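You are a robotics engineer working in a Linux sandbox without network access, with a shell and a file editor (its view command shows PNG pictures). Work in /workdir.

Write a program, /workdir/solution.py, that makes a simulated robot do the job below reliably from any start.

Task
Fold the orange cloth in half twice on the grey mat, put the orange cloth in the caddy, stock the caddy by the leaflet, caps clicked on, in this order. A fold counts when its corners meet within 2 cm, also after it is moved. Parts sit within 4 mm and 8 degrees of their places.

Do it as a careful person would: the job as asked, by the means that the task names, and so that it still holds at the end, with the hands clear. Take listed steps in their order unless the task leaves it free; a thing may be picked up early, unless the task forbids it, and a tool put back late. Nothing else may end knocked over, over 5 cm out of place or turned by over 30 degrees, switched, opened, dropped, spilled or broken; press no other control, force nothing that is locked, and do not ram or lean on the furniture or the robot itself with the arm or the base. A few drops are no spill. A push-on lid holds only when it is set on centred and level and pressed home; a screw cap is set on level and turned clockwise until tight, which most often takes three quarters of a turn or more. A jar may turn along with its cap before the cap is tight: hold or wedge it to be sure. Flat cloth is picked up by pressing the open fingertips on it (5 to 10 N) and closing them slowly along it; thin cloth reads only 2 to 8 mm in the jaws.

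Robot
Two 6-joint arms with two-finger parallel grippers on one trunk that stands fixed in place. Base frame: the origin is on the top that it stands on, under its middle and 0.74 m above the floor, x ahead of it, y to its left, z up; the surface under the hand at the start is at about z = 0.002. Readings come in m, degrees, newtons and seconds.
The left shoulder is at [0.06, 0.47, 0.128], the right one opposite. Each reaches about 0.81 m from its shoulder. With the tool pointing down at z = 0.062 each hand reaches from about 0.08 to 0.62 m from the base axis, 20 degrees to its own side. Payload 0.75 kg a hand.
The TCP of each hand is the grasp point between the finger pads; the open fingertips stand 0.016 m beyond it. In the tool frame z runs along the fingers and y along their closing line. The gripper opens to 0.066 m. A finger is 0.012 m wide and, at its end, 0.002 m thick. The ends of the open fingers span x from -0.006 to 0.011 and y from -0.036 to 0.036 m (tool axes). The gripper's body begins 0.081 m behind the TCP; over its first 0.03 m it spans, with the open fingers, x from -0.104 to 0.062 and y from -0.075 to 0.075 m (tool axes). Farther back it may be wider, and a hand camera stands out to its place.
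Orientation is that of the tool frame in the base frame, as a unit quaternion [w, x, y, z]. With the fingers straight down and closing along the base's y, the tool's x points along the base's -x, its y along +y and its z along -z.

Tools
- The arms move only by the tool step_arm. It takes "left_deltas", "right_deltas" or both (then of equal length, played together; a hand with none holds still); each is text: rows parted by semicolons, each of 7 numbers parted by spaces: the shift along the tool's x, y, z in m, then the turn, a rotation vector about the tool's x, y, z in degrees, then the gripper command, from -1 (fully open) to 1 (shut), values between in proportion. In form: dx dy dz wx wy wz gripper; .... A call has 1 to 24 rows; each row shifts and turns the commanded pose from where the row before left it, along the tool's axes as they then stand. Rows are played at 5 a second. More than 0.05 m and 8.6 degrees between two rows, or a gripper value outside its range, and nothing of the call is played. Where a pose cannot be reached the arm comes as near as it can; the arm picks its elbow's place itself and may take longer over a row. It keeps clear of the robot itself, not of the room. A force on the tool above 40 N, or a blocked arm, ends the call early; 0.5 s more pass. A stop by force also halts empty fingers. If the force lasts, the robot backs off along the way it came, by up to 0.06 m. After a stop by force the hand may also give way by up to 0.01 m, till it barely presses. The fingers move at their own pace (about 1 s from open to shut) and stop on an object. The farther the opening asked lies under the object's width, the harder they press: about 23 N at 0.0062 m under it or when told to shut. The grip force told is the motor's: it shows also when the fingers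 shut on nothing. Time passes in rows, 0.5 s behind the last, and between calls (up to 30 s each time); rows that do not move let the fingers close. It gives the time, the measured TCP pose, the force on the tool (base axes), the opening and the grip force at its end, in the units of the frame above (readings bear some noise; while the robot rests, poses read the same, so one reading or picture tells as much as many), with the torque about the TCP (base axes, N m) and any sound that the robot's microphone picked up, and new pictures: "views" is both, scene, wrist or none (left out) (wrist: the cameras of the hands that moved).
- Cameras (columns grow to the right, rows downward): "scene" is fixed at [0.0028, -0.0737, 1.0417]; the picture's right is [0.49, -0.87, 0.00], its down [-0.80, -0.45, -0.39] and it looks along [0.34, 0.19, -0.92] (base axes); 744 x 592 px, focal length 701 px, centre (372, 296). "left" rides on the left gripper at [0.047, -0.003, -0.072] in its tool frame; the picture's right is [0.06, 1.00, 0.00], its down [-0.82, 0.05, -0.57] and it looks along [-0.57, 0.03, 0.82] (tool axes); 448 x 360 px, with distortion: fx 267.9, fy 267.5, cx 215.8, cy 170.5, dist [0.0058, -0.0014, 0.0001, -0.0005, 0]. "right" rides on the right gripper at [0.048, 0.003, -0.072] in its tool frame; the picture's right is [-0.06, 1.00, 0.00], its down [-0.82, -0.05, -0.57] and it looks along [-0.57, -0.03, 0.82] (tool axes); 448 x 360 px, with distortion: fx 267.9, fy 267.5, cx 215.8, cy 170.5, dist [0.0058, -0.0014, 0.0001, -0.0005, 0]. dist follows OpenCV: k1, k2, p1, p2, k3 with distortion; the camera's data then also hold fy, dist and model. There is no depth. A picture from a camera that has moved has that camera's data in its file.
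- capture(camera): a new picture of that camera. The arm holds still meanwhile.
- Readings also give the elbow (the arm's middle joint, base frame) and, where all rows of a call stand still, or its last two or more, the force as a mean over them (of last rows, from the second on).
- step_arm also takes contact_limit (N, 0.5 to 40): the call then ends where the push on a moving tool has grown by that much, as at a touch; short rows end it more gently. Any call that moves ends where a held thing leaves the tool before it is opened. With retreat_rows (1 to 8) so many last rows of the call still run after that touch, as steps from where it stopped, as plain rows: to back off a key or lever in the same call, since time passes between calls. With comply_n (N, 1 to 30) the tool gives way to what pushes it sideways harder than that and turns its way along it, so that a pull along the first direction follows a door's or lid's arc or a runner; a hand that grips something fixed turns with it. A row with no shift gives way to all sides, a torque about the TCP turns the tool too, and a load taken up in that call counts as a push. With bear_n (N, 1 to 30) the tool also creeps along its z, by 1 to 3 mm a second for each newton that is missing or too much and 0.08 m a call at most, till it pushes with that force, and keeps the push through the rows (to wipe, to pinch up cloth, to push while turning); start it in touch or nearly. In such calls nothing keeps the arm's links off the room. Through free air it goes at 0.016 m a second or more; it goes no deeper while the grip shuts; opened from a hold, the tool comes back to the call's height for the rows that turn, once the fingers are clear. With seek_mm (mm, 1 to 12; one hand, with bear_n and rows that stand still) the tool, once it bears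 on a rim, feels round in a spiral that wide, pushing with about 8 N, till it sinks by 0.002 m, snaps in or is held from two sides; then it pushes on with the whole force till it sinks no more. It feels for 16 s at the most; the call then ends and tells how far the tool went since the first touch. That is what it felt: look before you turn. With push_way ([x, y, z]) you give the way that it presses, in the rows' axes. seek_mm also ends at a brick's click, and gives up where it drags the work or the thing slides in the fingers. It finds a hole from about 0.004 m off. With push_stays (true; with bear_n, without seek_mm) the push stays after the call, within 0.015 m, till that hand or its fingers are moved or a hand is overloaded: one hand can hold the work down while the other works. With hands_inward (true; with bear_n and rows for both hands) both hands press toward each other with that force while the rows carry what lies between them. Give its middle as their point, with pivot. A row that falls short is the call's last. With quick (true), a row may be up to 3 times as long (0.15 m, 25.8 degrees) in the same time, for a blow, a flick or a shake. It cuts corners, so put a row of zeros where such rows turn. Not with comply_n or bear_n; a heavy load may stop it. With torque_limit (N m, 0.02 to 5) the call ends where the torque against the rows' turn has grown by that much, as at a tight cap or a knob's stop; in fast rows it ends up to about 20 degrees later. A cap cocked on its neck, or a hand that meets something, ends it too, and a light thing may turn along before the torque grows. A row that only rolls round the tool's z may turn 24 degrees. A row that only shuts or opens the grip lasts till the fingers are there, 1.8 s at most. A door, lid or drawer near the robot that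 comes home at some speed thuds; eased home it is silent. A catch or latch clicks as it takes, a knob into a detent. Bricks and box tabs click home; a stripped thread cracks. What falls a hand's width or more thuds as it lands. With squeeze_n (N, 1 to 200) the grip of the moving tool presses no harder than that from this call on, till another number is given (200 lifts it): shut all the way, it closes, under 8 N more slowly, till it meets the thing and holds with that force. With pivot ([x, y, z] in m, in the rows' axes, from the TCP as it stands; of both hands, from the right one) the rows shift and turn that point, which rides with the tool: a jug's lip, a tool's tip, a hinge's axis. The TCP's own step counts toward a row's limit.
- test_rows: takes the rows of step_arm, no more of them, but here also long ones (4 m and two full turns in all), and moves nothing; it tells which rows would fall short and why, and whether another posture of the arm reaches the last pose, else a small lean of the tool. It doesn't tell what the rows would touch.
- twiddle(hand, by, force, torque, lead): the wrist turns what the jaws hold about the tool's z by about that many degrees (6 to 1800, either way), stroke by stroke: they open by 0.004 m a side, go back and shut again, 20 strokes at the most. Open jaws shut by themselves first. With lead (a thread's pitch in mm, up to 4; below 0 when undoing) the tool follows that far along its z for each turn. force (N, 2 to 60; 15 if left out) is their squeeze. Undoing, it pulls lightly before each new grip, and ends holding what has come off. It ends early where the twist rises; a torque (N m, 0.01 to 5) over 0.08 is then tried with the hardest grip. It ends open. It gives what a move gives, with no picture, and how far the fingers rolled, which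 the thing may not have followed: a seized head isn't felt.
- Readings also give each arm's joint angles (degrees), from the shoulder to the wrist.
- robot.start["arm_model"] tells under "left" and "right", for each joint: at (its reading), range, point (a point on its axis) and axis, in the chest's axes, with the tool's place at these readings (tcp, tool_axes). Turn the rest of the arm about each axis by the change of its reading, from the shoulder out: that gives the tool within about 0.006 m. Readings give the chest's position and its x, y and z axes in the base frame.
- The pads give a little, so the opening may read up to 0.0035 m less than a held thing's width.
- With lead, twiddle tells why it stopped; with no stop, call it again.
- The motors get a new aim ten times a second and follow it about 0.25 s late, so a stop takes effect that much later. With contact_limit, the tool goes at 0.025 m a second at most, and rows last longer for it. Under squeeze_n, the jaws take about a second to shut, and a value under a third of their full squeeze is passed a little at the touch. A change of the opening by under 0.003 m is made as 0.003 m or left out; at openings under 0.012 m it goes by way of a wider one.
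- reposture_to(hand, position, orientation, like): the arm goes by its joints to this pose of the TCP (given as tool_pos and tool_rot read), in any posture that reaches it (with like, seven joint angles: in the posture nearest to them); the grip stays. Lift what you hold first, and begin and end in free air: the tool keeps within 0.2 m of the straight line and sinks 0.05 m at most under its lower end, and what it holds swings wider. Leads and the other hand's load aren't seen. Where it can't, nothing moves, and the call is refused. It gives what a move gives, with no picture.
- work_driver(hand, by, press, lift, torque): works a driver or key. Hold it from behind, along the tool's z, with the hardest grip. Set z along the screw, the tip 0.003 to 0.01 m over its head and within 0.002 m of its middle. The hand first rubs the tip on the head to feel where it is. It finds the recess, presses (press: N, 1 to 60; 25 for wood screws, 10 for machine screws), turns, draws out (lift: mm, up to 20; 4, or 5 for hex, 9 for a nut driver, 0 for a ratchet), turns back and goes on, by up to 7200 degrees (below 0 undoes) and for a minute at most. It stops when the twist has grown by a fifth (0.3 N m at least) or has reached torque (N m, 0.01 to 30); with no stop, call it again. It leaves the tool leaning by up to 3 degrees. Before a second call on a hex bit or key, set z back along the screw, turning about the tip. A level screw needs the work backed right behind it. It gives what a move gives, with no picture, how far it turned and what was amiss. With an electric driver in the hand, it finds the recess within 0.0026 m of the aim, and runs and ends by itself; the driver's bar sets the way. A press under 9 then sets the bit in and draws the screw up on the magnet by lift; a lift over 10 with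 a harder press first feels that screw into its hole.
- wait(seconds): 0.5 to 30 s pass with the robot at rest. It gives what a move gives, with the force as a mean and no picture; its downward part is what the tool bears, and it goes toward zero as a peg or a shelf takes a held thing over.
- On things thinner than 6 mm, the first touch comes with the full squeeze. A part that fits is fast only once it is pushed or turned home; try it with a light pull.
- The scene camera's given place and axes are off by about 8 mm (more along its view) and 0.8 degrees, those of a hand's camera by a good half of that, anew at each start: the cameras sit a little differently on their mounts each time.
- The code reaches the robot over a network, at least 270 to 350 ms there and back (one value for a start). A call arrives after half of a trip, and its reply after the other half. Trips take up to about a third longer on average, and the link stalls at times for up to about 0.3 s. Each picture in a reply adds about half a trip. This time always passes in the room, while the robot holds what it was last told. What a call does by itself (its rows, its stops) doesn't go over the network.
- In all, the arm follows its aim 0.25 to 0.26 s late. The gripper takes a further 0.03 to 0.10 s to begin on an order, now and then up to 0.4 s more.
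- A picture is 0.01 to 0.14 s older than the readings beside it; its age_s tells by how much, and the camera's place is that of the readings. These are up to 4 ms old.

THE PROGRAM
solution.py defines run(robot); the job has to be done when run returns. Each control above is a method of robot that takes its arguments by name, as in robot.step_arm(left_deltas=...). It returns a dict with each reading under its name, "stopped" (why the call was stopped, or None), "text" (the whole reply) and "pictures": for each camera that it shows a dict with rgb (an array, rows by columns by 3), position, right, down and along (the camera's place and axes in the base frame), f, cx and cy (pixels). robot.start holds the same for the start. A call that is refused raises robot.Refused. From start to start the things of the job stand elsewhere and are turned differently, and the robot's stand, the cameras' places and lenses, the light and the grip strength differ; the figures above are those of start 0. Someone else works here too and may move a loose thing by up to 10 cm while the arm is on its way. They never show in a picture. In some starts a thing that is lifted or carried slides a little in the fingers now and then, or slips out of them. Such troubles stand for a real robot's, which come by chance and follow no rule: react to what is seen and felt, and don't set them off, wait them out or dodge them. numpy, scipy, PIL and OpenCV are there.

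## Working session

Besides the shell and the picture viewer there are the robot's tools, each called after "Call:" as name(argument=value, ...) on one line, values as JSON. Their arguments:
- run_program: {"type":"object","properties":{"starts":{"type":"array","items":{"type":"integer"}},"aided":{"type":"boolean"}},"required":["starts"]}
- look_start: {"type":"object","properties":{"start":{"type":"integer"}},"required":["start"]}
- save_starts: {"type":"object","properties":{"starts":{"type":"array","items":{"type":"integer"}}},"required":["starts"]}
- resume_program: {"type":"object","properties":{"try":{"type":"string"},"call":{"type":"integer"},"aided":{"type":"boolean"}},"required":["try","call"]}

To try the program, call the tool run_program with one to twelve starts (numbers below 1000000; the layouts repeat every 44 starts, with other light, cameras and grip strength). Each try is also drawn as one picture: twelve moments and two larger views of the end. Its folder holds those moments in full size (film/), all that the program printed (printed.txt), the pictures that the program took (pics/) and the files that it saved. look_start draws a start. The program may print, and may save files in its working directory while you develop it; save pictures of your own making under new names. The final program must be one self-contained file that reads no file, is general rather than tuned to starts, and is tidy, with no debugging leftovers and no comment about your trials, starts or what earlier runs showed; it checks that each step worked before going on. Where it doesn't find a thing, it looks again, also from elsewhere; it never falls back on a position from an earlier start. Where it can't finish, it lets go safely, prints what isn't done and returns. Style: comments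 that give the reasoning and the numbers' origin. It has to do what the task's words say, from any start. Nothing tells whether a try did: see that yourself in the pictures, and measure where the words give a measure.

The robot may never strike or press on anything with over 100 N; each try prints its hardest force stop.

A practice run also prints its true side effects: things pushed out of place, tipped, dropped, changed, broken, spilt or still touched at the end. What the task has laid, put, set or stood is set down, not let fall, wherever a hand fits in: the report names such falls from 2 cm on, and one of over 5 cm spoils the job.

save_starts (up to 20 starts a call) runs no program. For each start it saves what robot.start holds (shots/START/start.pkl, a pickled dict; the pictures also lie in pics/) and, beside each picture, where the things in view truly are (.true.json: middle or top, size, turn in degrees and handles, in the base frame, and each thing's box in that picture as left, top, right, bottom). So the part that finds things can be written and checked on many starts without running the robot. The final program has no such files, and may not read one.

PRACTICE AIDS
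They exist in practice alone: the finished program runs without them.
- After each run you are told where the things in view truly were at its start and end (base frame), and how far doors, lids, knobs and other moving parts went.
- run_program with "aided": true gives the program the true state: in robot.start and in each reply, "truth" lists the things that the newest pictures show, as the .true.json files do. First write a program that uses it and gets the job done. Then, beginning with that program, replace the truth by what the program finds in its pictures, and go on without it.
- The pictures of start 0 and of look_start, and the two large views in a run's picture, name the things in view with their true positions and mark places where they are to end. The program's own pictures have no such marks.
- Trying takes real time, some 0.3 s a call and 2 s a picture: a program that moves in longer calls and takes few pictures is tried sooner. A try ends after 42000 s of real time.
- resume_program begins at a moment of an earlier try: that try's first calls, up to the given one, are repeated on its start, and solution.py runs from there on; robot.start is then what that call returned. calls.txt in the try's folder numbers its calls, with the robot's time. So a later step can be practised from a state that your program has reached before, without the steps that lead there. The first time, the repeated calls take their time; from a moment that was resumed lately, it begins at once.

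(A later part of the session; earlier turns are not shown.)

```bash
cd /workdir; cat src/e_find.py; cat dev/x14.py; cat dev/hook.py
```

```text
# ---------------------------------------------------------------------------------------------
# Finding the parts
# ---------------------------------------------------------------------------------------------


class Part:
    """A turned part. Its frame has the origin in the middle of its foot and z along its axis.

    profile: (height, radius) in mm, measured in side views, as far up as it has its own colour.
    grip: the height of the fingertips (mm) that hold it, and the squeeze (N).
    posts: (radius, height) in mm of the cylinders that enclose it.
    colour: the mask of its pixels in a view. contrast: an image that falls at its outline.
    marks: rings of a telling colour as (height, radius, degrees that they face up, colour).
    """

    def __init__(self, profile, posts, grip, colour, contrast, marks, plain_top=True):
        self.profile, self.posts = np.array(profile) * 1e-3, np.array(posts) * 1e-3
        self.colour, self.contrast, self.marks = colour, contrast, marks
        self.radius, self.height = self.posts.max(0)
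        self.grip, self.squeeze = grip[0] * 1e-3, grip[1]
        self.middle = self.profile[:, 0].max() / 2
        self.points = np.array([toward(a) * r + UP * z for z, r in self.profile for a in range(0, 360, 12)])
        self.ring = np.arange(len(self.points)) // 30
        self.rings = len(profile) - (not plain_top)

    def outline(self, view, pose):
        """Points along the outline as the view has it, with their tangents and outward ways."""
        points = pose[0] + self.points @ pose[1].T
        pixels = view.pixels(points)
        hull = cv2.convexHull(pixels.astype(np.float32), returnPoints=False).ravel()
        at, along = [np.zeros((0, 3))], [np.zeros((0, 3))]
        for a, b in zip(hull, np.roll(hull, -1)):
            lower, upper = sorted(self.ring[[a, b]])
            if upper - lower <= 1 and upper < self.rings:    # other sides of the hull bridge a hollow
                count = int(min(norm(pixels[b] - pixels[a]) / 4, 40)) + 1
                at.append(points[a] + np.outer((np.arange(count) + 0.5) / count, points[b] - points[a]))
                along.append(np.tile(unit(points[b] - points[a]), (count, 1)))
        at, along = np.vstack(at), np.vstack(along)
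        return at, along, at - points.mean(0)

    def cover(self, view, pose):
        """The pixels that the part may take up."""
        mask = np.zeros(view.shape, np.uint8)
        for radius, height in self.posts:
            rims = np.array([toward(a) * radius + UP * z for z in (0, height) for a in range(0, 360, 30)])
            rims = pose[0] + rims @ pose[1].T
            if view.depth(rims).min() > 0.02:
                cv2.fillConvexPoly(mask, cv2.convexHull(np.round(view.pixels(rims)).astype(np.int32)), 1)
        return mask > 0

    def fit(self, views, pose, spread, free, contrast=None, spans=(16, 12, 8, 5, 3, 3)):
        """Fit the pose to the outline. spread: how far it may be off along and about its own axes."""
        start, images = pose, [(contrast or self.contrast)(view) for view in views]
        axes = np.kron(np.eye(2), pose[1])
        for span in spans:
            H = axes / np.square(spread) @ axes.T
            g = H @ difference(pose, start)
            for view, image, unhidden in zip(views, images, free):
                at, along, outward = self.outline(view, pose)
                i, found, normal = view.find_edges(at, along, outward, image, span, 0.15, unhidden)
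                slopes = view.slopes(at[i], normal)
                J = np.hstack([slopes * 1e-3, np.radians(np.cross(at[i] - pose[0], slopes))])
                miss = ((view.pixels(at[i]) - found) * normal).sum(1)
                weights = 1 / (max(1.0, span / 3) ** 2 + miss ** 2)
                H += J.T @ (J * weights[:, None])
                g += J.T @ (weights * miss)
            pose = moved(pose, -np.linalg.solve(H, g))
        return pose

    def likeness(self, views, pose, free):
        """Two shares: how well the part's colour fills its outline and ends there, and its marks show."""
        hits, seen = np.zeros((2, 1 + len(self.marks)))
        round_it = np.array([toward(a) for a in range(0, 360, 20)]) @ pose[1].T
        for view, unhidden in zip(views, free):
            at, _, outward = self.outline(view, pose)
            inside, edge, mask = view.pixels(at - outward * 0.3), view.pixels(at), self.colour(view)
            outside = edge + unit(edge - inside) * np.maximum(4, norm(edge - inside) * 0.8)[:, None]
            shown = sample(unhidden, inside, 0, False) & sample(unhidden, outside, 0, False)
            hits[0] += np.sum(shown * (1.0 * sample(mask, inside, 0) - sample(mask, outside, 0))) / max(len(at), 1)
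            seen[0] += shown.sum() / max(len(at), 1)
            for k, (z, radius, rise, colour) in enumerate(self.marks, 1):
                points = pose[0] + (pose[1][:, 2] * z + round_it * radius) * 1e-3
                facing = unit(round_it + pose[1][:, 2] * np.tan(np.radians(rise)))
                shown = (unit(view.at - points) * facing).sum(1) > 0.25
                shown &= sample(unhidden, view.pixels(points), 0, False)
                hits[k] += np.mean(shown & sample(colour(view), view.pixels(points), 0))
                seen[k] += shown.mean()
        shares = hits / (seen + 0.05)
        return max(shares[0], 0), shares[1:].min()


def is_red(view):
    return (view.red > 0.8) & (view.red > -1.5 * view.blue)


def is_yellow(view):
    return (view.blue < -0.85) & (view.red > 0.05) & (view.red < 0.15 - 0.28 * view.blue)


def is_green(view):
    return (view.red < -0.05) & (view.blue < -0.2 + 0.15 * view.red) & ~view.teal()


def is_lime(view):
    return (view.red < 0.02) & (view.blue < -0.7) & (view.blue < 2 * view.red)


def is_blue(view):
    return (view.blue > 0.05) & (view.red < -0.2)


def is_white(view):
    return (view.blue > -0.33) & (np.abs(view.red) < 0.22) & (view.light > view.table_light - 0.5)


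def is_dark(view):
    return (view.light < view.table_light - 0.7) & (np.abs(view.red - 0.2) < 0.4) & (view.blue > -0.5)


def is_black(view):
    return (view.light < view.table_light - 0.6) & (view.blue > -0.36) & (np.abs(view.red - 0.1) < 0.3)


# In the order of the search: the plainer parts are looked for where the striking ones are not.
PARTS = {
    "blower": Part([(0, 20.5), (26, 21), (40, 23.2), (50, 23.3), (60, 20.8), (70, 16.5), (81, 6)],
                   [(23.5, 74), (10, 118)], (31, 10), is_red, lambda v: -v.tealness, [(55, 22, 15, is_red)]),
    "tube": Part([(0, 12.5), (67, 12.5), (77, 9.5)], [(12.5, 79)], (39, 15),
                 is_yellow, lambda v: v.tealness + v.warmth, [(45, 12.5, 0, is_yellow)], plain_top=False),
    "pot": Part([(0, 17), (36, 17), (44, 14.5)], [(17, 44)], (24, 25),
                is_green, lambda v: v.tealness, [(44, 7, 89, is_lime)]),
    "bottle": Part([(0, 15.8), (66, 15.8), (74, 11.5), (85, 9)], [(16, 74), (10, 96)], (40, 20),
                   lambda v: is_white(v) | is_blue(v), lambda v: -v.warmth,
                   [(52, 15.8, 0, is_blue), (72, 12.5, 30, is_white)]),
    "lid": Part([(0, 18), (15, 17.7)], [(18, 15)], (3.5, 200), is_green, lambda v: v.tealness, [(15, 11, 89, is_green)]),
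    "blue cap": Part([(0, 12), (29, 11.7)], [(12, 29)], (7, 200), is_blue, lambda v: -v.warmth, [(29, 6, 89, is_blue)]),
    "black cap": Part([(0, 13), (17, 12.7)], [(13, 17)], (4, 200), is_dark, lambda v: -v.light, [(17, 7, 89, is_black)])}
STANDING = np.r_[15, 15, 0.3, 0.01, 0.01, 0.01]
LIKE_ENOUGH = 0.3


def upright(foot):
    return np.asarray(foot, float), np.eye(3)


def covers(view, room, but=()):
    masks = [PARTS[name].cover(view, upright(foot)) for name, foot in room.parts().items() if name not in but]
    return np.any([np.zeros(view.shape, bool), *masks], 0)


def unhidden(view, room, name):
    """The pixels where no finger and no other known part can hide this one or pass for it."""
    return view.free & ~covers(view, room, (name,))


def find_part(room, name, views):
    """The foot of a part that stands on the table, or None."""
    part = PARTS[name]
    free = [unhidden(view, room, name) for view in views]
    height, radius, rise, telling = part.marks[0]
    guesses = []
    for view, shown in zip(views, free):
        for blob in blobs(grow(grow(telling(view) & shown, 2), -3), 15)[:10]:
            middle = view.on_plane(np.argwhere(blob).mean(0)[::-1], height * 1e-3)
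            area = blob.sum() * (view.depth(middle) / view.focal[0]) ** 2
            if 0.2 * part.radius ** 2 < area < 3 * part.radius * (part.height + 2 * part.radius):
                # Of an upright wall only the half toward the camera shows.
                behind = unit(at_height(middle - view.at, 0)) * 0.7e-3 * radius * (rise == 0)
                guesses.append(at_height(middle, 0) + behind)
    best = LIKE_ENOUGH, None
    for k, foot in enumerate(guesses):
        if room.on_table(foot) and all(norm(foot - earlier) > 0.006 for earlier in guesses[:k]):
            near = [i for i, view in enumerate(views) if view.sees((foot + UP * part.middle)[None])[0]]
            near_views, near_free = [views[i] for i in near], [free[i] for i in near]
            pose = part.fit(near_views, upright(foot), STANDING, near_free)
            likeness = np.prod(part.likeness(near_views, pose, near_free))
            if likeness > best[0]:
                best = likeness, at_height(pose[0], 0)
            dbg_like(name, foot, pose[0], likeness, len(near))  #DBG
    return best[1]
def main(robot):
    arms=dbg_begin(robot);room=Room(arms.world)
    arms.move('right',PARKED['right'])
    stock(arms,room)
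# ---- dev only ----
import pickle, os, sys, time, traceback
np.set_printoptions(precision=4, suppress=True, linewidth=220)
LOG = []; TAG = ['']; OFF = [0]
def dbg(*a):
    with open('dbg.txt', 'a') as f: print(*a, file=f)
def dbg_tag(t): TAG[0] = t; dbg('##', t)
def dbg_img(name, im):
    os.makedirs('dbg', exist_ok=True); cv2.imwrite('dbg/%03d_%s.jpg' % (len(LOG) - 1, name), im)
def dbg_move(arms, tracks, options):
    r = arms.reply; LOG[-1][1]['_state'] = arms.world.state.copy()
    extra = [l for l in r['text'].split('\n') if not l.startswith(('left_', 'right_', 'chest', 'left joints', 'right joints', 'time_s', 'truth', 'stops so far'))]
    for s in tracks:
        dbg('%3d %4.0f' % (len(LOG) - 1, r['time_s']), s[0], 'n%d' % len(tracks[s]), np.round(arms.tip(s), 4), 'e', np.round(difference(arms.pose(s), arms.world.tool_pose(s, tracks[s][-1][0])), 1), 'F', r[s + '_contact_force'], 'op', r[s + '_opening'], r[s + '_grasp_force'], options or '', str(extra)[:300] if extra else '')
def dbg_truth(name):
    for _, r in LOG[::-1]:
        for t in r.get('truth', []):
            if t['name'] == name: return t
class Rec:
    def __init__(s, robot):
        s.r = robot; s.start = robot.start; s.Refused = robot.Refused; LOG.append(('start', dict(robot.start)))
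    def __getattr__(s, name):
        def f(**k):
            r = getattr(s.r, name)(**k); d = dict(r); d['_call'] = (name, k); LOG.append((TAG[0], d)); return r
        return f
def dbg_key(r): return tuple(np.round(np.r_[r['time_s'], r['left_tool_pos'], r['right_tool_pos']], 4).tolist())
def dbg_save(name, arms, **extra):
    """state for resuming at the present call"""
    a = {k: v for k, v in vars(arms).items() if k not in ('robot', 'world', 'reply')}
    pickle.dump((dbg_key(arms.reply), dict(vars(arms.world)), a, extra), open('state_%s_%d.pkl' % (name, OFF[0] + len(LOG) - 1), 'wb'))
    dbg('saved', name, OFF[0] + len(LOG) - 1, arms.reply['time_s'])
def dbg_resume(robot):
    """arms, extra for a resumed try, or None"""
    import glob
    if robot.start['time_s'] == 0: return None
    key = np.array(dbg_key(robot.start)); best = None
    for f in glob.glob('/workdir/runs/*/state_*.pkl'):
        try: k, w, a, extra = pickle.load(open(f, 'rb'))
        except Exception: continue
        d = np.abs(np.array(k) - key) @ np.r_[0.001, np.ones(6)]
        if best is None or d < best[0]: best = d, f, w, a, extra
    d, f, w, a, extra = best; dbg('resumed', f, d); OFF[0] = int(f[:-4].split('_')[-1])
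    world = World(); vars(world).update(w); arms = Arms(robot, world); vars(arms).update({k: v for k, v in a.items() if k not in ('told', 'lead')})
    return arms, extra
def dbg_begin(robot):
    got = dbg_resume(robot)
    if got: return got[0]
    arms = Arms(robot, World()); survey(arms); w = arms.world
    for s in SHOULDER: dbg(s, np.round(w.arm(s), 1))
    for t, n in (('mat', 'grey mat'), ('caddy', 'teal cleaning caddy')): dbg(t, w.pose(t)[0], heading(w.pose(t)[1][:, 0]), dbg_truth(n))
    dbg_save('survey', arms); return arms
def dev_run(robot, main):
    try: main(Rec(robot))
    except Exception: dbg(traceback.format_exc()); print(traceback.format_exc().split("\n")[-2][-120:])
    finally:
        for _, r in LOG:
            if 'pictures' in r: r['pictures'] = {c: {**P, 'rgb': None, 'png': cv2.imencode('.png', P['rgb'])[1]} for c, P in r['pictures'].items()}
        pickle.dump(LOG, open('log.pkl', 'wb'))
LIKE = []
def dbg_like(*a): LIKE.append(a)
SH=dict(zip(['bottle','blower','tube','pot','blue cap','black cap','lid'],['white spray bottle','red air blower','yellow swab tube','green putty pot','blue bottle cap','black tube cap','green pot lid']))
def dbg_name(): return os.getcwd().split('/')[-1].replace('start','')
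def dbg_part(v,poses,tag):
    if not LOG:return
    im=cv2.resize(np.ascontiguousarray(v.rgb[...,::-1]),None,fx=2,fy=2,interpolation=cv2.INTER_CUBIC)
    P=[PARTS[n].outline(v,p)[0] for n,p in poses]+[v.world.point('caddy',e.at) for e in(CADDY_EDGES,RIM_EDGES)];P=np.vstack(P)
    for p in v.pixels(P)[v.depth(P)>.02]:cv2.circle(im,tuple(np.clip((p+.5)*2-.5,-1e4,1e4).round().astype(int).tolist()),2,(255,0,255),-1)
    cv2.putText(im,dbg_name()+' %d '%(len(LOG)-1)+tag,(3,40),0,1.4,(0,255,255),3);dbg_img('P_'+tag.replace(' ',''),im)
def dbg_lost(arms,name,load):
    dbg('## LOST',name,'held' if load else 'pick',arms.reply['stopped'])
    if 'truth' in LOG[0][1]:arms.robot.capture(camera='scene');dbg(dbg_truth(SH[name]))
def dbg_result(arms,room,name):
    if 'truth' not in LOG[0][1]:return
    arms.robot.capture(camera='left');t=dbg_truth(SH[name]);c=dbg_truth('teal cleaning caddy');own=(np.array(t['centre'])-c['centre'])@rot_z(c['yaw'])
    dbg('## RESULT',name,((np.r_[own[:2],t['foot_top_z'][0]]-room.stocked[name])*1e3).round(1),t['tilt'],'caddy',c['centre'][:2],c['yaw'])
def dbg_held(arms,load,own=None):
    v=arms.view('left');dbg_part(v,[(load.name,load.pose(v.tool))],'held '+load.name)
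    if 'truth' not in LOG[0][1]:return
    t=dbg_truth(SH[load.name]);c=dbg_truth('teal cleaning caddy');f=load.pose(arms.pose('left'))[0]
    tp=arms.world.point('caddy',(at_height(np.array(t['centre'])-c['centre'],0))@rot_z(c['yaw']))
    d=(at_height(tp,t['foot_top_z'][0])-f)@arms.pose('left')[1]
    dbg('true',(d*1e3).round(1),t['tilt'],'' if own is None else ('off',((tp-arms.world.point('caddy',own))@arms.pose('left')[1]*1e3)[:2].round(1).tolist()))
```

```bash
cd /workdir; cat src/b_view.py
```

```text
# ---------------------------------------------------------------------------------------------
# Pictures, and the calibration of the arms from them
# ---------------------------------------------------------------------------------------------

# Sizes of the mat and the caddy, measured in pictures. The caddy's own frame has x along the
# row of sockets, from the first to the last of the leaflet, and y from them toward the tray.
MAT_HALF = np.array([0.21, 0.19])
MAT_TOP = 0.002
BLOCK = (np.array([-0.1, -0.125, 0.0]), np.array([0.1, -0.063, 0.024]))
TRAY = (np.array([-0.1, -0.063, 0.0]), np.array([0.1, 0.125, 0.034]))
TRAY_MIDDLE = np.array([0.0, 0.031, 0.004])
TRAY_HALF = np.array([0.096, 0.09])
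SOCKETS = np.array([[x, -0.094, 0.024] for x in (-0.07025, -0.01925, 0.02875, 0.07075)])
SOCKET_RADII = (0.0165, 0.0215, 0.013, 0.0175)
SOCKET_DEPTH = 0.02

# Colours are told by ln(red / green) and ln(blue / green), which shade hardly changes. Each
# camera's cast is taken out by bringing the wooden top to these values.
WOOD = np.array([0.25, -0.48])


class Edges:
    """Points on a thing's edges, with the edge's direction and the normals of both its faces."""

    def __init__(self, rows):
        self.at, self.along, self.first, self.second = (np.array(c, float) for c in zip(*rows))


def box_edges(low, high, spacing=0.009):
    rows, axes = [], np.eye(3)
    for a, i, j in itertools.product(range(3), (0, 1), (0, 1)):
        b, c = (a + 1) % 3, (a + 2) % 3
        count = max(1, int((high[a] - low[a]) / spacing))
        for t in (np.arange(count) + 0.5) / count:
            p = np.empty(3)
            p[a], p[b], p[c] = low[a] + (high[a] - low[a]) * t, (low, high)[i][b], (low, high)[j][c]
            rows.append((p, axes[a], axes[b] * (2 * i - 1), axes[c] * (2 * j - 1)))
    return rows


MAT_EDGES = Edges(r for r in box_edges(np.r_[-MAT_HALF, 0], np.r_[MAT_HALF, MAT_TOP])
                  if r[0][2] == MAT_TOP)
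CADDY_EDGES = Edges(r for r in box_edges(*BLOCK) + box_edges(*TRAY) if r[0][1] != TRAY[0][1])
RIM_EDGES = Edges((centre + radius * toward(a), toward(a + 90), -toward(a), -toward(a))
                  for centre, radius in zip(SOCKETS, SOCKET_RADII) for a in range(0, 360, 15))


def finger_lines(opening, sign):
    """The corners of a fingertip and the directions of the two long edges that outline the finger
    in its hand's camera (tool frame; triangulated from pictures at several openings)."""
    near, far = (np.array([x, sign * opening / 2, TIP[2]]) for x in (0.0074, -0.0028))
    return near, far, np.array([0.18, sign * 0.511, -1]), np.array([-0.363, sign * 0.101, -1])


def finger_edges(opening):
    rows = []
    for sign in (-1, 1):
        near, far, outer, inner = finger_lines(opening, sign)
        for start, way, steps, out in ((near, outer, np.linspace(0.002, 0.03, 14), [1, 0, 0]),
                                       (far, inner, np.linspace(0.003, 0.055, 20), [0, -sign, 0]),
                                       (near, far - near, np.linspace(0.2, 0.8, 6), [0, -sign, 0])):
            rows += [(start + way * t, unit(way), out, out) for t in steps]
    return Edges(rows)


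def read_pose(reply, side):
    turn = Rotation.from_quat(np.roll(reply[side + "_tool_rot"], -1))
    return np.array(reply[side + "_tool_pos"], float), turn.as_matrix()


def sample(image, pixels, order=1, outside=None):
    mode = {"mode": "nearest"} if outside is None else {"cval": outside}
    return ndimage.map_coordinates(image, [pixels[..., 1], pixels[..., 0]], order=order, **mode)


def blobs(mask, least):
    """The connected parts of a mask with at least so many pixels, the largest first."""
    count, labels, stats, _ = cv2.connectedComponentsWithStats(mask.astype(np.uint8))
    order = sorted(range(1, count), key=lambda k: -stats[k, cv2.CC_STAT_AREA])
    return [labels == k for k in order if stats[k, cv2.CC_STAT_AREA] >= least]


def grow(mask, pixels):
    """The mask widened by so many pixels, or narrowed for a negative number."""
    disc = cv2.getStructuringElement(cv2.MORPH_ELLIPSE, (2 * abs(pixels) + 1,) * 2)
    return (cv2.dilate if pixels > 0 else cv2.erode)(mask.astype(np.uint8), disc) > 0


class View:
    """A hand camera's picture with the best estimate of where it was taken."""

    def __init__(self, reply, side, world):
        picture = reply["pictures"][side]
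        self.side, self.world, self.rgb = side, world, picture["rgb"]
        self.shape = self.rgb.shape[:2]
        self.opening = reply[side + "_opening"]
        p, R = read_pose(reply, side)
        self.joints = inverse(side, p, R)
        axes = np.array([picture["right"], picture["down"], picture["along"]]).T
        self.given_mount = R.T @ (picture["position"] - p), R.T @ axes
        self.given_focal = np.array([picture["f"], picture.get("fy", picture["f"])])
        self.centre = np.array([picture["cx"], picture["cy"]]) - 0.5
        self.radial = picture.get("dist", [0.0])[0]
        self.play = np.zeros(6)     # what the arm's model misses in this one posture
        self.covered = np.zeros(self.shape, bool)   # by parts, which hide the caddy's edges
        self.smooth = cv2.GaussianBlur(self.rgb.astype(np.float32), (0, 0), 0.7) + 4
        world.mounts.setdefault(side, self.given_mount)
        self.balance()
        self.place()

    def balance(self):
        cast = self.world.casts.get(self.side, np.zeros(2))
        image = self.smooth * np.exp([-cast[0], 0, -cast[1]]).astype(np.float32)
        red, green, blue = np.moveaxis(image, 2, 0)
        level = image.mean(axis=2)
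        self.light = np.log(level)
        self.red, self.blue = np.log(red / green), np.log(blue / green)
        # Differences instead of ratios keep a blurred edge in its place.
        self.tealness, self.warmth = (green - red) / level, (red - blue) / level
        wood = (np.abs(self.red - WOOD[0]) < 0.12) & (np.abs(self.blue - WOOD[1]) < 0.15)
        self.table_light = np.median(self.light[wood] if wood.mean() > 0.02 else self.light)

    def place(self):
        """Take up the newest calibration."""
        self.tool = self.world.tool_pose(self.side, self.joints, self.play)
        self.at, self.axes = self.world.camera_pose(self.side, self.tool)
        self.focal = self.given_focal * (1 + self.world.arm(self.side)[FOCAL] / 100)
        mask = np.zeros(self.shape, np.uint8)
        for sign in (-1, 1):
            near, far, outer, inner = finger_lines(self.opening, sign)
            # The last two corners take in the bulge at the finger's root.
            corners = [near, far, far + inner * 0.085, near + outer * 0.055,
                       near + outer * 0.046 + [0.005, 0, 0], near + outer * 0.046 + [0.005, sign * 0.05, 0],
                       near + outer * 0.07 + [-0.03, sign * 0.05, 0]]
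            outline = self.pixels(self.from_tool(np.array(corners)))
            cv2.fillConvexPoly(mask, cv2.convexHull(np.round(outline).astype(np.int32)), 1)
        self.free = ~grow(mask, 3)

    def from_tool(self, points):
        return self.tool[0] + points @ self.tool[1].T

    def for_arm(self, point):
        """Where the arm has to aim, from about this posture, to meet a point seen here."""
        p, R = self.world.tool_pose(self.side, self.joints)
        return p + R @ ((point - self.tool[0]) @ self.tool[1])

    def depth(self, points):
        return (points - self.at) @ self.axes[:, 2]

    def pixels(self, points):
        local = (points - self.at) @ self.axes
        flat = local[..., :2] / np.maximum(local[..., 2:], 0.005)
        bulge = 1 + self.radial * np.minimum((flat ** 2).sum(-1, keepdims=True), 2)
        return flat * bulge * self.focal + self.centre

    def rays(self, pixels):
        flat = (np.asarray(pixels, float) - self.centre) / self.focal
        flat = flat / (1 + self.radial * (flat ** 2).sum(-1, keepdims=True))
        return np.concatenate([flat, np.ones_like(flat[..., :1])], axis=-1) @ self.axes.T

    def on_plane(self, pixels, z):
        rays = self.rays(pixels)
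        return self.at + rays * (z - self.at[2]) / np.minimum(rays[..., 2:], -1e-3)

    def sees(self, points):
        return (sample(self.free, self.pixels(points), 0, False) > 0) & (self.depth(points) > 0.02)

    def find_edges(self, points, along, outward, image, span, least, free=None):
        """Search across predicted edges for where the image falls most steeply going outward.

        Gives the indices of the points with such a fall, its pixels and the pixel normals.
        """
        start = self.pixels(points)
        tangent = unit(self.pixels(points + along * 1e-3) - start)
        normal = tangent[:, ::-1] * [1, -1]
        normal *= np.sign(((self.pixels(points + outward * 1e-3) - start) * normal).sum(1))[:, None]
        steps = np.arange(-span - 2, span + 2.1, 0.5)
        line = start[:, None] + steps[None, :, None] * normal[:, None]
        profile = np.mean([sample(image, line + k * tangent[:, None]) for k in (-1.5, 0, 1.5)], 0)
        steps, fall = steps[2:-2], profile[:, :-4] - profile[:, 4:]
        fall = fall * sample(self.free if free is None else free, line[:, 2:-2], 0, False)
        peak = np.argmax(fall * (1 - 0.3 * np.abs(steps) / span), 1).clip(1, len(steps) - 2)
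        before, top, after = (fall[np.arange(len(points)), peak + k] for k in (-1, 0, 1))
        shift = 0.25 * (before - after) / np.minimum(before - 2 * top + after, -1e-6)
        found = start + (steps[peak] + shift.clip(-0.5, 0.5))[:, None] * normal
        good = np.flatnonzero((top > least) & (before > 0) & (after > 0) & (self.depth(points) > 0.02))
        return good, found[good], normal[good]

    def slopes(self, points, normals):
        """How far the points' pixels move along the normals for a m of their own motion."""
        local = (points - self.at) @ self.axes
        scaled = normals * self.focal / local[:, 2:]
        along = -(scaled * local[:, :2]).sum(1, keepdims=True) / local[:, 2:]
        return np.hstack([scaled, along]) @ self.axes.T

    def teal(self):
        return (self.red < -0.3) & (self.blue > -0.42) & (self.blue < 0.1 - 0.1 * self.red)

    def grey(self):
        return (np.abs(self.red) < 0.15) & (np.abs(self.blue) < 0.25)

    def orange(self):
        return (self.red > 0.2 - 0.36 * self.blue) & (self.blue < -0.2) & (self.red < -1.5 * self.blue)


def moved(pose, change):
    """A pose shifted by change[:3] (mm) and turned by change[3:] about its own origin."""
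    return pose[0] + change[:3] * 1e-3, rot(change[3:]) @ pose[1]


def difference(pose, other):
    return np.r_[(pose[0] - other[0]) * 1e3, rotvec(pose[1] @ other[1].T)]


# What is unknown about an arm, with its likely size (mm, degrees, degrees per N m, per cent).
# The tool is some mm and 2 to 6 degrees off its reading and the camera about 5 mm and 0.4 degrees
# off its given mount; these terms explain that to about 1 mm and 0.15 degrees, the PLAY.
ZEROS, SAG, STAND, MOUNT, FOCAL = slice(0, 6), slice(6, 12), slice(12, 18), slice(18, 24), 24
ARM_SPREAD = np.r_[1.5, 1, 1.2, 2.5, 2.5, 2, 0.01, 0.04, 0.4, 0.7, 0.7, 2,
                   6, 3, 3, 0.25, 0.25, 0.01, 4, 4, 4, 0.25, 0.25, 0.25, 0.5]
PLAY = np.r_[0.8, 0.8, 0.8, 0.15, 0.15, 0.15]
# The caddy may rest with one end on the mat, hence its leeway in height and tilt.
THING_SPREAD = {"mat": np.r_[30, 30, 0.05, 0.01, 0.01, 6], "caddy": np.r_[30, 30, 0.6, 0.15, 0.15, 8]}
NUDGE = np.r_[3, 3, 0.05, 0.01, 0.01, 1.5]     # it slides easily, so every fit allows for this much
SLOTS = {"left": slice(0, 25), "right": slice(25, 50), "mat": slice(50, 56), "caddy": slice(56, 62)}


class World:
    """One least-squares estimate of both arms' errors and of the mat's and caddy's poses."""

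    def __init__(self):
        self.state, self.prior = np.zeros(62), np.zeros(62)
        self.cov = np.diag(np.r_[ARM_SPREAD, ARM_SPREAD, THING_SPREAD["mat"], THING_SPREAD["caddy"]] ** 2)
        self.rough, self.mounts, self.casts = {}, {}, {}

    def arm(self, side):
        return self.state[SLOTS[side]]

    def pose(self, thing):
        return moved(self.rough[thing], self.state[SLOTS[thing]])

    def point(self, thing, own):
        p, R = self.pose(thing)
        return p + np.asarray(own) @ R.T

    def own(self, thing, points):
        p, R = self.pose(thing)
        return (points - p) @ R

    def put(self, thing, x, y, yaw):
        """Start afresh from a rough pose of the thing."""
        slot = SLOTS[thing]
        self.rough[thing] = np.array([x, y, 0.0]), rot_z(yaw)
        self.state[slot] = self.prior[slot] = 0
        self.cov[slot, :] = self.cov[:, slot] = 0
        self.cov[slot, slot] = np.diag(THING_SPREAD[thing] ** 2)

    def tool_pose(self, side, joints, play=np.zeros(6), errors=None):
        """Where the tool truly is at these joint readings."""
        e = self.arm(side) if errors is None else errors
        p, R, _, _ = forward(side, joints + e[ZEROS] + e[SAG] * gravity_torque(side, joints))
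        origin, tilt = moved((SHOULDER[side], np.eye(3)), e[STAND])
        return moved((origin + tilt @ (p - SHOULDER[side]), tilt @ R), play)

    def joints_for(self, side, pose):
        """The joint readings at which the tool truly has this pose."""
        e = self.arm(side)
        origin, tilt = moved((SHOULDER[side], np.eye(3)), e[STAND])
        joints = inverse(side, SHOULDER[side] + tilt.T @ (pose[0] - origin), tilt.T @ pose[1]) - e[ZEROS]
        return joints - e[SAG] * gravity_torque(side, joints)

    def camera_pose(self, side, tool, errors=None):
        e = self.arm(side) if errors is None else errors
        p, R = moved(self.mounts[side], e[MOUNT])
        return tool[0] + tool[1] @ p, tool[1] @ R

    def learn_cast(self, views):
        """The commonest warm colour in a camera's pictures of the table is the wood's."""
        side = views[0].side
        old = self.casts.get(side, np.zeros(2))
        warm = np.concatenate([np.stack([v.red, v.blue], -1)[v.free & (v.light > 4)][::5] for v in views])
        counts, reds, blues = np.histogram2d(*(warm + old).T, (np.arange(0.1, 0.48, 0.01),
                                                               np.arange(-0.72, -0.27, 0.01)))
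        i, j = np.unravel_index(ndimage.gaussian_filter(counts, 3).argmax(), counts.shape)
        self.casts[side] = np.array([reds[i], blues[j]]) - WOOD
        for view in views:
            view.balance()

    def sightings(self, view, thing, span):
        """Edge points of a thing in a view: a list of (points, their pixels, pixel normals, how many were sought)."""
        if thing == "fingers":
            e = finger_edges(view.opening)
            points, R = view.from_tool(e.at), view.tool[1]
            i, found, normal = view.find_edges(points, e.along @ R.T, e.first @ R.T, -view.light, span,
                                               0.25, np.ones(view.shape, bool))
            return [(points[i], found, normal, len(points))]
        p, R = self.pose(thing)
        plans = {"mat": [(MAT_EDGES, -view.warmth, span, 0.15)],
                 "caddy": [(CADDY_EDGES, view.tealness, span, 0.15), (RIM_EDGES, view.light, min(span, 8), 0.12)]}
        result = []
        for e, image, reach, least in plans[thing]:
            points, along, first, second = p + e.at @ R.T, e.along @ R.T, e.first @ R.T, e.second @ R.T
            keep = view.sees(points) & ~sample(view.covered, view.pixels(points), 0)
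            if e is CADDY_EDGES:    # only its outline: there one face is seen and the other is not
                sight = view.at - points
                keep &= ((sight * first).sum(1) > 0) != ((sight * second).sum(1) > 0)
            outward = (first + second) * ([1, 1, 0] if e is MAT_EDGES else 1)
            i, found, normal = view.find_edges(points[keep], along[keep], outward[keep], image, reach, least,
                                               view.free & ~view.covered)
            inside, outside = found - 2.5 * normal, found + 2.5 * normal
            if e is MAT_EDGES:
                fits = (sample(view.warmth, inside) < 0.3) & (sample(view.tealness, inside) < 0.2)
                fits &= sample(view.red, outside) < 0.45
            else:
                fits = sample(view.tealness, outside if e is RIM_EDGES else inside) > 0.2
            result.append((points[keep][i][fits], found[fits], normal[fits], keep.sum()))
        return result

    def adjust(self, views, things, spans, keep=True):
        """Fit the estimate to the things' edges in these views, searching ever closer (pixels).

        With keep the result becomes the prior knowledge, so a view should be kept only once.
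        """
        cov = self.cov.copy()
        cov[SLOTS["caddy"], SLOTS["caddy"]] += np.diag(NUDGE ** 2)
        weight = np.linalg.inv(cov)
        for span in spans:
            normal, gradient, plays = weight.copy(), weight @ (self.state - self.prior), []
            for view in views:
                view.place()
                H, g = self.equations(view, things, span)
                own = np.linalg.inv(H[-6:, -6:] + np.diag(PLAY ** -2.0))
                pull = g[-6:] + view.play / PLAY ** 2
                normal += H[:-6, :-6] - H[:-6, -6:] @ own @ H[-6:, :-6]
                gradient += g[:-6] - H[:-6, -6:] @ own @ pull
                plays.append((own @ pull, own @ H[-6:, :-6]))
            step = -np.linalg.solve(normal, gradient)
            self.state += step
            for view, (alone, coupled) in zip(views, plays):
                view.play = view.play - alone - coupled @ step
        if keep:
            self.prior, self.cov = self.state.copy(), np.linalg.inv(normal)
        for view in views:
            view.place()

    def equations(self, view, things, span):
        """Normal equations of one view in the state and, last, the view's own play."""
        side, size, camera = view.side, len(self.state) + 6, (view.at, view.axes)
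        motion = np.zeros((6, size))    # of the camera, for each unknown
        for k, change in enumerate(np.eye(FOCAL + 1)[:FOCAL] * 1e-3):
            errors = self.arm(side) + change
            tool = self.tool_pose(side, view.joints, view.play, errors)
            motion[:, SLOTS[side].start + k] = difference(self.camera_pose(side, tool, errors), camera) * 1e3
        for k, change in enumerate(np.eye(6) * 1e-3):
            motion[:, k - 6] = difference(self.camera_pose(side, moved(view.tool, change)), camera) * 1e3
        on_mount = np.zeros(size, bool)
        on_mount[SLOTS[side]][MOUNT] = True

        def rigid(slopes, arms):
            return np.hstack([slopes * 1e-3, np.radians(np.cross(arms, slopes))])

        H, g = np.zeros((size, size)), np.zeros(size)
        for thing in things:
            for points, found, normal, _ in self.sightings(view, thing, span):
                shown, slopes = view.pixels(points), view.slopes(points, normal)
                J = -rigid(slopes, points - view.at) @ motion
                if thing == "fingers":
                    J *= on_mount
                else:
                    J[:, SLOTS[thing]] = rigid(slopes, points - self.pose(thing)[0])
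                J[:, SLOTS[side].start + FOCAL] = ((shown - view.centre) * normal).sum(1) / 100
                miss = ((shown - found) * normal).sum(1)
                # Neighbouring points share their errors, so each counts as good to 1 pixel only.
                scale = max(1.0, span / 5)
                weights = 1 / (scale ** 2 + (miss * 1.5) ** 2)
                H += J.T @ (J * weights[:, None])
                g += J.T @ (weights * miss)
        return H, g

    def support(self, views, thing):
        """For each kind of the thing's edges: how many points lie within a pixel of the estimate, of how many."""
        return np.sum([[(np.sum(np.abs(((view.pixels(points) - found) * normal).sum(1)) < 1), sought)
                        for points, found, normal, sought in self.sightings(view, thing, 4)] for view in views], 0)

    def copy(self):
        return [part.copy() for part in (self.state, self.prior, self.cov, self.rough)]

    def restore(self, saved, views=()):
        self.state, self.prior, self.cov, self.rough = (part.copy() for part in saved)
        for view in views:
            view.play = np.zeros(6)
            view.place()


class Map:
    """A square grid over the table, for what the views show as seen from straight above."""

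    def __init__(self, low, high, cell):
        self.low, self.cell = np.array(low[:2], float), cell
        self.shape = tuple(np.ceil((np.array(high[:2]) - self.low) / cell).astype(int)[::-1])

    def points(self, z):
        rows, columns = np.indices(self.shape)
        return self.to_table(np.stack([columns, rows], -1), z)

    def to_table(self, cells, z):
        xy = self.low + np.asarray(cells) * self.cell
        return np.concatenate([xy, np.full_like(xy[..., :1], z)], axis=-1)

    def to_cells(self, points):
        return (np.asarray(points)[..., :2] - self.low) / self.cell

    def warp(self, view, image, z):
        """The image on the plane at height z, and where the view sees that plane."""
        points = self.points(z)
        return sample(image.astype(np.float32), view.pixels(points)), view.sees(points)


TABLE = Map((-0.1, -0.65), (0.7, 0.65), 0.005)


def find_rectangle(views, colour, half, z):
    """x, y and yaw (up to half a turn) of the rectangle that this colour fills best, or None."""
    votes, seen = np.zeros(TABLE.shape), np.zeros(TABLE.shape)
    for view in views:
        mask, visible = TABLE.warp(view, colour(view), z)
        votes += (2 * mask - 1) * visible
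        seen += visible
    votes = (votes / np.maximum(seen, 1)).astype(np.float32)
    reach = int(norm(half) / TABLE.cell) + 6
    offsets = np.moveaxis(np.indices((2 * reach + 1,) * 2)[::-1] - reach, 0, -1) * TABLE.cell
    best = (0.15 * 4 * half.prod() / TABLE.cell ** 2, None)    # less than that is no find
    for yaw in range(0, 180, 3):
        beyond = (np.abs(offsets @ rot_z(yaw)[:2, :2]) - half).max(-1)
        # The colour should fill the rectangle and be missing from a band around it.
        kernel = np.where(beyond < 0, 1, np.where(beyond < 0.025, -1, 0)).astype(np.float32)
        score = cv2.filter2D(votes, -1, kernel, borderType=cv2.BORDER_CONSTANT)
        _, top, _, cell = cv2.minMaxLoc(score)
        if top > best[0]:
            best = top, (*TABLE.to_table(cell, z)[:2], yaw)
    return best[1]


WIDE = (30, 22, 16, 11, 8, 6, 4, 3, 3)      # 6 degrees of error are 28 pixels
CLOSE = (8, 5, 3, 3)


def caddy_in_place(world, views, spans=WIDE[2:]):
    """Fit the caddy near its last place; it is there if most of the edges in view bear that out."""
    saved = world.copy()
    world.adjust(views, ("caddy", "mat"), spans)
    met, shown = world.support(views, "caddy").sum(0)
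    dbg("caddy", difference(world.pose("caddy"), moved(saved[3]["caddy"], saved[0][SLOTS["caddy"]]))[[0, 1, 5]].round(1), world.support(views, "caddy").tolist())  #DBG
    if met >= max(8, 0.45 * shown):
        return True
    world.restore(saved, views)
    return False


def find_caddy(world, views, others=()):
    """Find the caddy anew. Its outline leaves the heading open; the sockets' rims settle it."""
    rough = find_rectangle(views, View.teal, np.array([0.1, 0.125]), 0.02)
    if rough is None:
        return False
    saved, tries = world.copy(), []
    for quarter in range(4):
        world.put("caddy", rough[0], rough[1], rough[2] + 90 * quarter)
        world.adjust(views, ("caddy", *others), WIDE, keep=False)
        outline, rims = world.support(views, "caddy")[:, 0]
        tries.append((outline + 2 * rims, rims, world.copy()))
        world.restore(saved, views)
    _, rims, best = max(tries, key=lambda t: t[0])
    if rims >= 15:
        world.restore(best, views)
    return rims >= 15
```

```bash
cd /workdir; cat src/d_room.py; cat dev/fake.py; cat dev/r.sh dev/d.sh dev/pv.py dev/build.py; grep -n "^def \|^class \|^[A-Z_]* *=" src/a_kin.py
```

```text
# ---------------------------------------------------------------------------------------------
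# Keeping clear of things
# ---------------------------------------------------------------------------------------------


def box_points(low, high, spacing=0.014):
    ticks = [np.linspace(a, b, 2 + int((b - a) / spacing)) for a, b in zip(low, high)]
    grid = np.stack(np.meshgrid(*ticks), -1).reshape(-1, 3)
    return grid[((grid == low) | (grid == high)).any(1)]


def box_distance(points, low, high):
    beyond = np.maximum(low - points, points - high)
    return norm(np.maximum(beyond, 0)) + np.minimum(beyond.max(-1), 0)


def post_distance(points, foot, radius, height):
    """Distance from an upright cylinder."""
    out, up = norm(points[..., :2] - foot[:2]) - radius, points[..., 2] - foot[2] - height
    return np.hypot(np.maximum(out, 0), np.maximum(up, 0)) + np.minimum(np.maximum(out, up), 0)


# Pictures show the gripper's body as a cross within its stated box: the fingers' rail, a housing
# on a stalk, the camera opposite it, and the wrist behind them (tool frame).
HAND_BOXES = np.array([[[-0.035, -0.075, -0.125], [0.035, 0.075, -0.081]],
                       [[-0.106, -0.027, -0.145], [-0.035, 0.027, -0.081]],
                       [[0.035, -0.013, -0.1], [0.064, 0.013, -0.065]],
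                       [[-0.038, -0.038, -0.24], [0.038, 0.038, -0.125]]])
BODY_POINTS = np.vstack([box_points(*box) for box in HAND_BOXES])
FOREARM_RADIUS = 0.045


def finger_points(opening):
    """Points round both fingers, which widen from their ends as finger_lines() tells."""
    back = np.linspace(0, 0.09, 16)[:, None, None]
    across, out = np.linspace(0, 1, 5)[:, None], np.linspace(0, 1, 3)
    x = (0.0074 + 0.18 * back) * across + np.maximum(-0.0028 - 0.363 * back, -0.033) * (1 - across)
    y = opening / 2 + np.minimum(0.002 + 0.511 * back, 0.042) * out
    finger = np.stack(np.broadcast_arrays(x, y, TIP[2] - back), -1).reshape(-1, 3)
    return np.vstack([finger, finger * [1, -1, 1]])


def forearm_points(side, pose):
    elbow, wrist = forward(side, inverse(side, *pose))[2][2:4]
    return np.linspace(elbow, wrist, 9)


def hands_gap(poses):
    """The room between the two hands and their forearms."""
    gaps = []
    for side, other in itertools.permutations(poses):
        (p, R), (q, S) = poses[side], poses[other]
        for points, radius in ((p + BODY_POINTS[::2] @ R.T, 0), (forearm_points(side, (p, R)), FOREARM_RADIUS)):
            gaps += [box_distance((points - q) @ S, *box).min() - radius for box in HAND_BOXES]
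    left, right = (forearm_points(side, poses[side]) for side in SHOULDER)
    return min(*gaps, norm(left[:, None] - right).min() - 2 * FOREARM_RADIUS)


class Room:
    """What stands on the table."""

    def __init__(self, world):
        self.world = world
        self.feet, self.stocked = {}, {}    # of the parts: on the table, and in the caddy's frame

    def parts(self):
        return {**self.feet, **{name: self.world.point("caddy", own) for name, own in self.stocked.items()}}

    def on_table(self, p):
        """Whether a part can stand here: beside the caddy, short of the leaflet, within reach."""
        return (box_distance(self.world.own("caddy", p), BLOCK[0], TRAY[1]) > 0.003
                and -0.08 < p[0] < self.world.pose("mat")[0][0] + 0.21
                and 0.09 < norm((p - SHOULDER["left"])[:2]) < 0.68)

    def distance(self, points, skip=()):
        # The leaflet leans back by 36 degrees from about the mat's far edge, on the caddy's side.
        mat = self.world.pose("mat")[0]
        leaflet = np.maximum((mat[0] + 0.168 - points[:, 0]) * 0.81 + points[:, 2] * 0.59,
                             mat[1] + 0.21 - points[:, 1])
        found = [leaflet, mat[0] + 0.36 - points[:, 0], post_distance(points, np.zeros(3), 0.045, 1)]
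        found += [post_distance(points, shoulder, 0.075, 0.06) for shoulder in SHOULDER.values()]
        own = self.world.own("caddy", points)
        inside_tray = (TRAY_HALF - np.abs(own - TRAY_MIDDLE)[:, :2]).min(1)
        found += [box_distance(own, *BLOCK), np.maximum(box_distance(own, *TRAY), inside_tray)]
        for name, foot in self.parts().items():
            if name not in skip:
                found += [post_distance(points, foot, *post) for post in PARTS[name].posts]
        return np.min(found, 0)

    def clearance(self, pose, opening, skip=()):
        """The least room round the hand. The table counts only for what is not a finger."""
        p, R = pose
        body, fingers = p + BODY_POINTS @ R.T, p + finger_points(opening) @ R.T
        return min(body[:, 2].min(), self.distance(np.vstack([body, fingers]), skip).min())


def tip_pose(tip, angles):
    """The TCP pose that has the fingertips' end at this place; angles as tool_rot() takes them."""
    R = tool_rot(*angles)
    return tip - R @ TIP, R


def strain(side, pose):
    """A cost, in the measure of degrees of tilt, that grows as the elbow straightens."""
    return 3 * max(0, 62 - inverse(side, *pose)[2]) if reachable(side, *pose) else np.inf


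def stances(room, side, choices, opening, rises=(0,), skip=(), most=30):
    """The usable ones among (cost, fingertip place, angles), best first, also when so much higher."""
    rated = [(cost + np.hypot(*angles[1:]) + max(strain(side, tip_pose(tip + UP * h, angles)) for h in rises),
              tip, angles) for cost, tip, angles in choices]
    usable = []
    for cost, tip, angles in sorted(rated, key=lambda choice: choice[0]):
        if cost == np.inf or len(usable) == most:
            break
        clear = min(room.clearance(tip_pose(tip + UP * h, angles), opening, skip) for h in rises)
        if clear > 0.008:
            usable.append((cost + 3000 * max(0, 0.022 - clear), tip, angles))
    return sorted(usable, key=lambda choice: choice[0])


def best_stance(room, choices, opening, rises=(0,)):
    """For one hand or two that leave each other room: {side: (fingertip place, angles)}, or None."""
    each = [stances(room, side, options, opening, rises, most=60) for side, options in choices.items()]
    for together in sorted(itertools.product(*each), key=lambda pair: sum(choice[0] for choice in pair)):
        stance = {side: choice[1:] for side, choice in zip(choices, together)}
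        if len(stance) == 1 or hands_gap({side: tip_pose(*stance[side]) for side in stance}) > 0.02:
            return stance
    return None


def aloft(side, pose):
    """The pose lifted to the safe height, and drawn toward the shoulder if that overstretches the arm."""
    p, R = at_height(pose[0], max(pose[0][2], SAFE_Z)), pose[1]
    while inverse(side, p, R)[2] < 42:
        p = p + 0.005 * unit(at_height(SHOULDER[side] - p, 0))
    return p, R


def travel(arms, goals, look=False):
    """Up to the safe height, across and down. A hand that would be in the way is parked first."""
    def routes(ends):
        return {side: [aloft(side, arms.pose(side)), aloft(side, end), end] for side, end in ends.items()}

    def roomy(ends):
        ways = {side: [arms.pose(side)] * 9 for side in SHOULDER}
        ways.update({side: between(side, *route[:2], np.linspace(0.2, 1, 8)) + route[2:]
                     for side, route in routes(ends).items()})
        return all(hands_gap(dict(zip(ways, poses))) > 0.015 for poses in zip(*ways.values()))

    if not roomy(goals):
        arms.move_all(routes(PARKED))
    return arms.move_all(routes(goals), look=look)
"""a robot that only adds up its rows, for catching exceptions"""
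import sys;sys.path.insert(0,'/workdir/dev')
from replay import *
class Fake:
    Refused=Exception
    def __init__(s,reply):
        s.start=dict(reply);s.start['pictures']={};s.r=dict(s.start);s.n=0;s.pose={k:read_pose(reply,k) for k in SHOULDER}
    def step_arm(s,**k):
        r=dict(s.r);s.n+=1
        for side in SHOULDER:
            if side+'_deltas' not in k:continue
            p,R=s.pose[side];rows=k[side+'_deltas'].split(';');assert len(rows)<=24
            for row in rows:
                v=np.array(row.split(),float);assert norm(v[:3])<=.05 and norm(v[3:6])<=8.6,v
                p=p+R@v[:3];R=R@rot(v[3:6]);q=inverse(side,p,R)
                if not reachable(side,p,R,0):print('unreachable',side,p,q)
            s.pose[side]=p,R;r[side+'_tool_pos']=p;r[side+'_tool_rot']=np.roll(Rotation.from_matrix(R).as_quat(),1)
            r[side+'_opening']=max(.002,(1-v[6])/2*.066);r[side+'_grasp_force']=20.
        r['stopped']=None;r['text']='';r['time_s']+=len(rows)*.2+.8;s.r=r;return r
    def capture(s,**k):return {'pictures':{}}
def state(run,name):
    f=sorted(glob.glob(rundir(run)+f'/state_{name}_*.pkl'))[0];k,wd,a,e=pickle.load(open(f,'rb'));w=World();vars(w).update(wd);return w,int(f[:-4].split('_')[-1])
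def sheet_at(run,name,log=None,n=3):
    w,i=state(run,name);log=log or load(run);off=0
    l=open(rundir(run)+'/dbg.txt').readline().split()
    if l[0]=='resumed':off=int(l[1][:-4].split('_')[-1])
    vs=[View(r,'right',w) for t,r in log[:i-off+1] if 'right' in r.get('pictures',{})][-n:]
    w.adjust(vs,('mat','caddy'),CLOSE,keep=False);return Sheet(vs,np.array([.37,-.12,0])),w,log[i-off][1]
import glob
for d in /workdir/runs/$1*; do echo -n "${d##*/}: "; grep -h 'RESULT\|LOST\|Trouble:\|Error' $d/dbg.txt | sed 's/## RESULT//; s/caddy \[.*//; s/  */ /g; s/\[ /[/; s/ \]/]/' | cut -c1-100 | tr '\n' '|'; echo; done
#!/bin/bash
# d.sh run from to
sed -n "/^## $2/,/^## ${3:-zzz}/p" /workdir/runs/$1/dbg.txt | grep -v '^ *[0-9]* *[0-9]* [lr] n\|^saved\|^  \|^Traceback' | sed 's/  */ /g; s/\[ /[/g; s/ \]/]/g; s/ None \[\]//' | cut -c1-${W:-130}
"""pv.py run:pattern[:n] ... -> montage cropped to the middle"""
import sys,glob,cv2,numpy as np
ims=[]
for a in sys.argv[1:]:
    r,p,*n=a.split(':');fs=sorted(glob.glob(f'/workdir/runs/{r}/dbg/*{p}*.jpg'))
    if n:fs=eval('fs[%s]'%n[0].replace('-',':',1) if not n[0].startswith('-') else 'fs[%s:]'%n[0])
    for f in fs:
        im=cv2.imread(f);c=cv2.resize(im[:560,230:670],None,fx=.5,fy=.5,interpolation=cv2.INTER_AREA);cv2.putText(c,f.split('/')[-3][-2:].strip('t')+':'+f.split('/')[-1][:3],(3,270),0,.6,(0,255,255),2);ims.append(c)
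k=min(6,len(ims));ims+=[ims[0]*0]*(-len(ims)%k)
cv2.imwrite('/workdir/dev/v/a.png',np.vstack([np.hstack(ims[i:i+k]) for i in range(0,len(ims),k)]))
"""build.py dev [experiment.py] | final | lib"""
import sys,glob,re
parts=[open(f).read().rstrip('\n')+'\n' for f in sorted(glob.glob('/workdir/src/*.py'))]
src='\n\n'.join(parts)
if sys.argv[1]=='final':
    src='\n'.join(l for l in src.split('\n') if not l.rstrip().endswith('#DBG'))
    assert 'dbg' not in src.lower()
    open('/workdir/solution.py','w').write(src)
else:
    src=src.replace('def run(robot):','def main(robot):')+'\n\n'+open('/workdir/dev/hook.py').read()
    open('/workdir/dev/lib.py','w').write(src)
    if sys.argv[1]=='dev':
        if len(sys.argv)>2:src+='\n\n'+open(sys.argv[2]).read()
        src+='\n\ndef run(robot):\n    dev_run(robot, main)\n'
        open('/workdir/solution.py','w').write(src)
compile(src,'s','exec')
14:class Trouble(Exception):
22:UP = np.array([0.0, 0.0, 1.0])
23:FINGERS_DOWN = np.diag([-1.0, 1.0, -1.0])
27:SHOULDER = {"left": np.array([0.06, 0.47, 0.128]), "right": np.array([0.06, -0.47, 0.128])}
28:UPPER_ARM = np.array([0.0595, 0.0, 0.3])
29:FOREARM = 0.3
30:WRIST_TO_TCP = 0.2
31:JOINT_RANGE = np.array([[-175, 175], [-104, 70], [2, 178], [-175, 175], [-105, 126], [-175, 175]])
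35:FULL_OPENING = 0.066
36:TIP = np.array([0.0023, 0.0, 0.016])
37:CAMERA_AT = np.array([0.047, 0.0, -0.072])
38:CAMERA_LOOKS = np.array([-0.573, 0.0, 0.819])
41:def rot_y(angle):
46:def rot_z(angle):
51:def rot(vector):
56:def rotvec(matrix):
60:def norm(v):
64:def unit(v):
68:def heading(v):
72:def toward(angle):
77:def wrap(angle, period=360):
81:def at_height(p, z):
85:def tool_rot(yaw, lean=0.0, bank=0.0):
94:def forward(side, q):
109:def inverse(side, p, R):
124:def reachable(side, p, R, margin=6):
132:def jacobian(side, q):
138:def gravity_torque(side, q):
151:def between(side, start, end, fractions):
158:def swing_and_roll(side, start, end):
167:def looking_at(target, yaw, lean, height):
```

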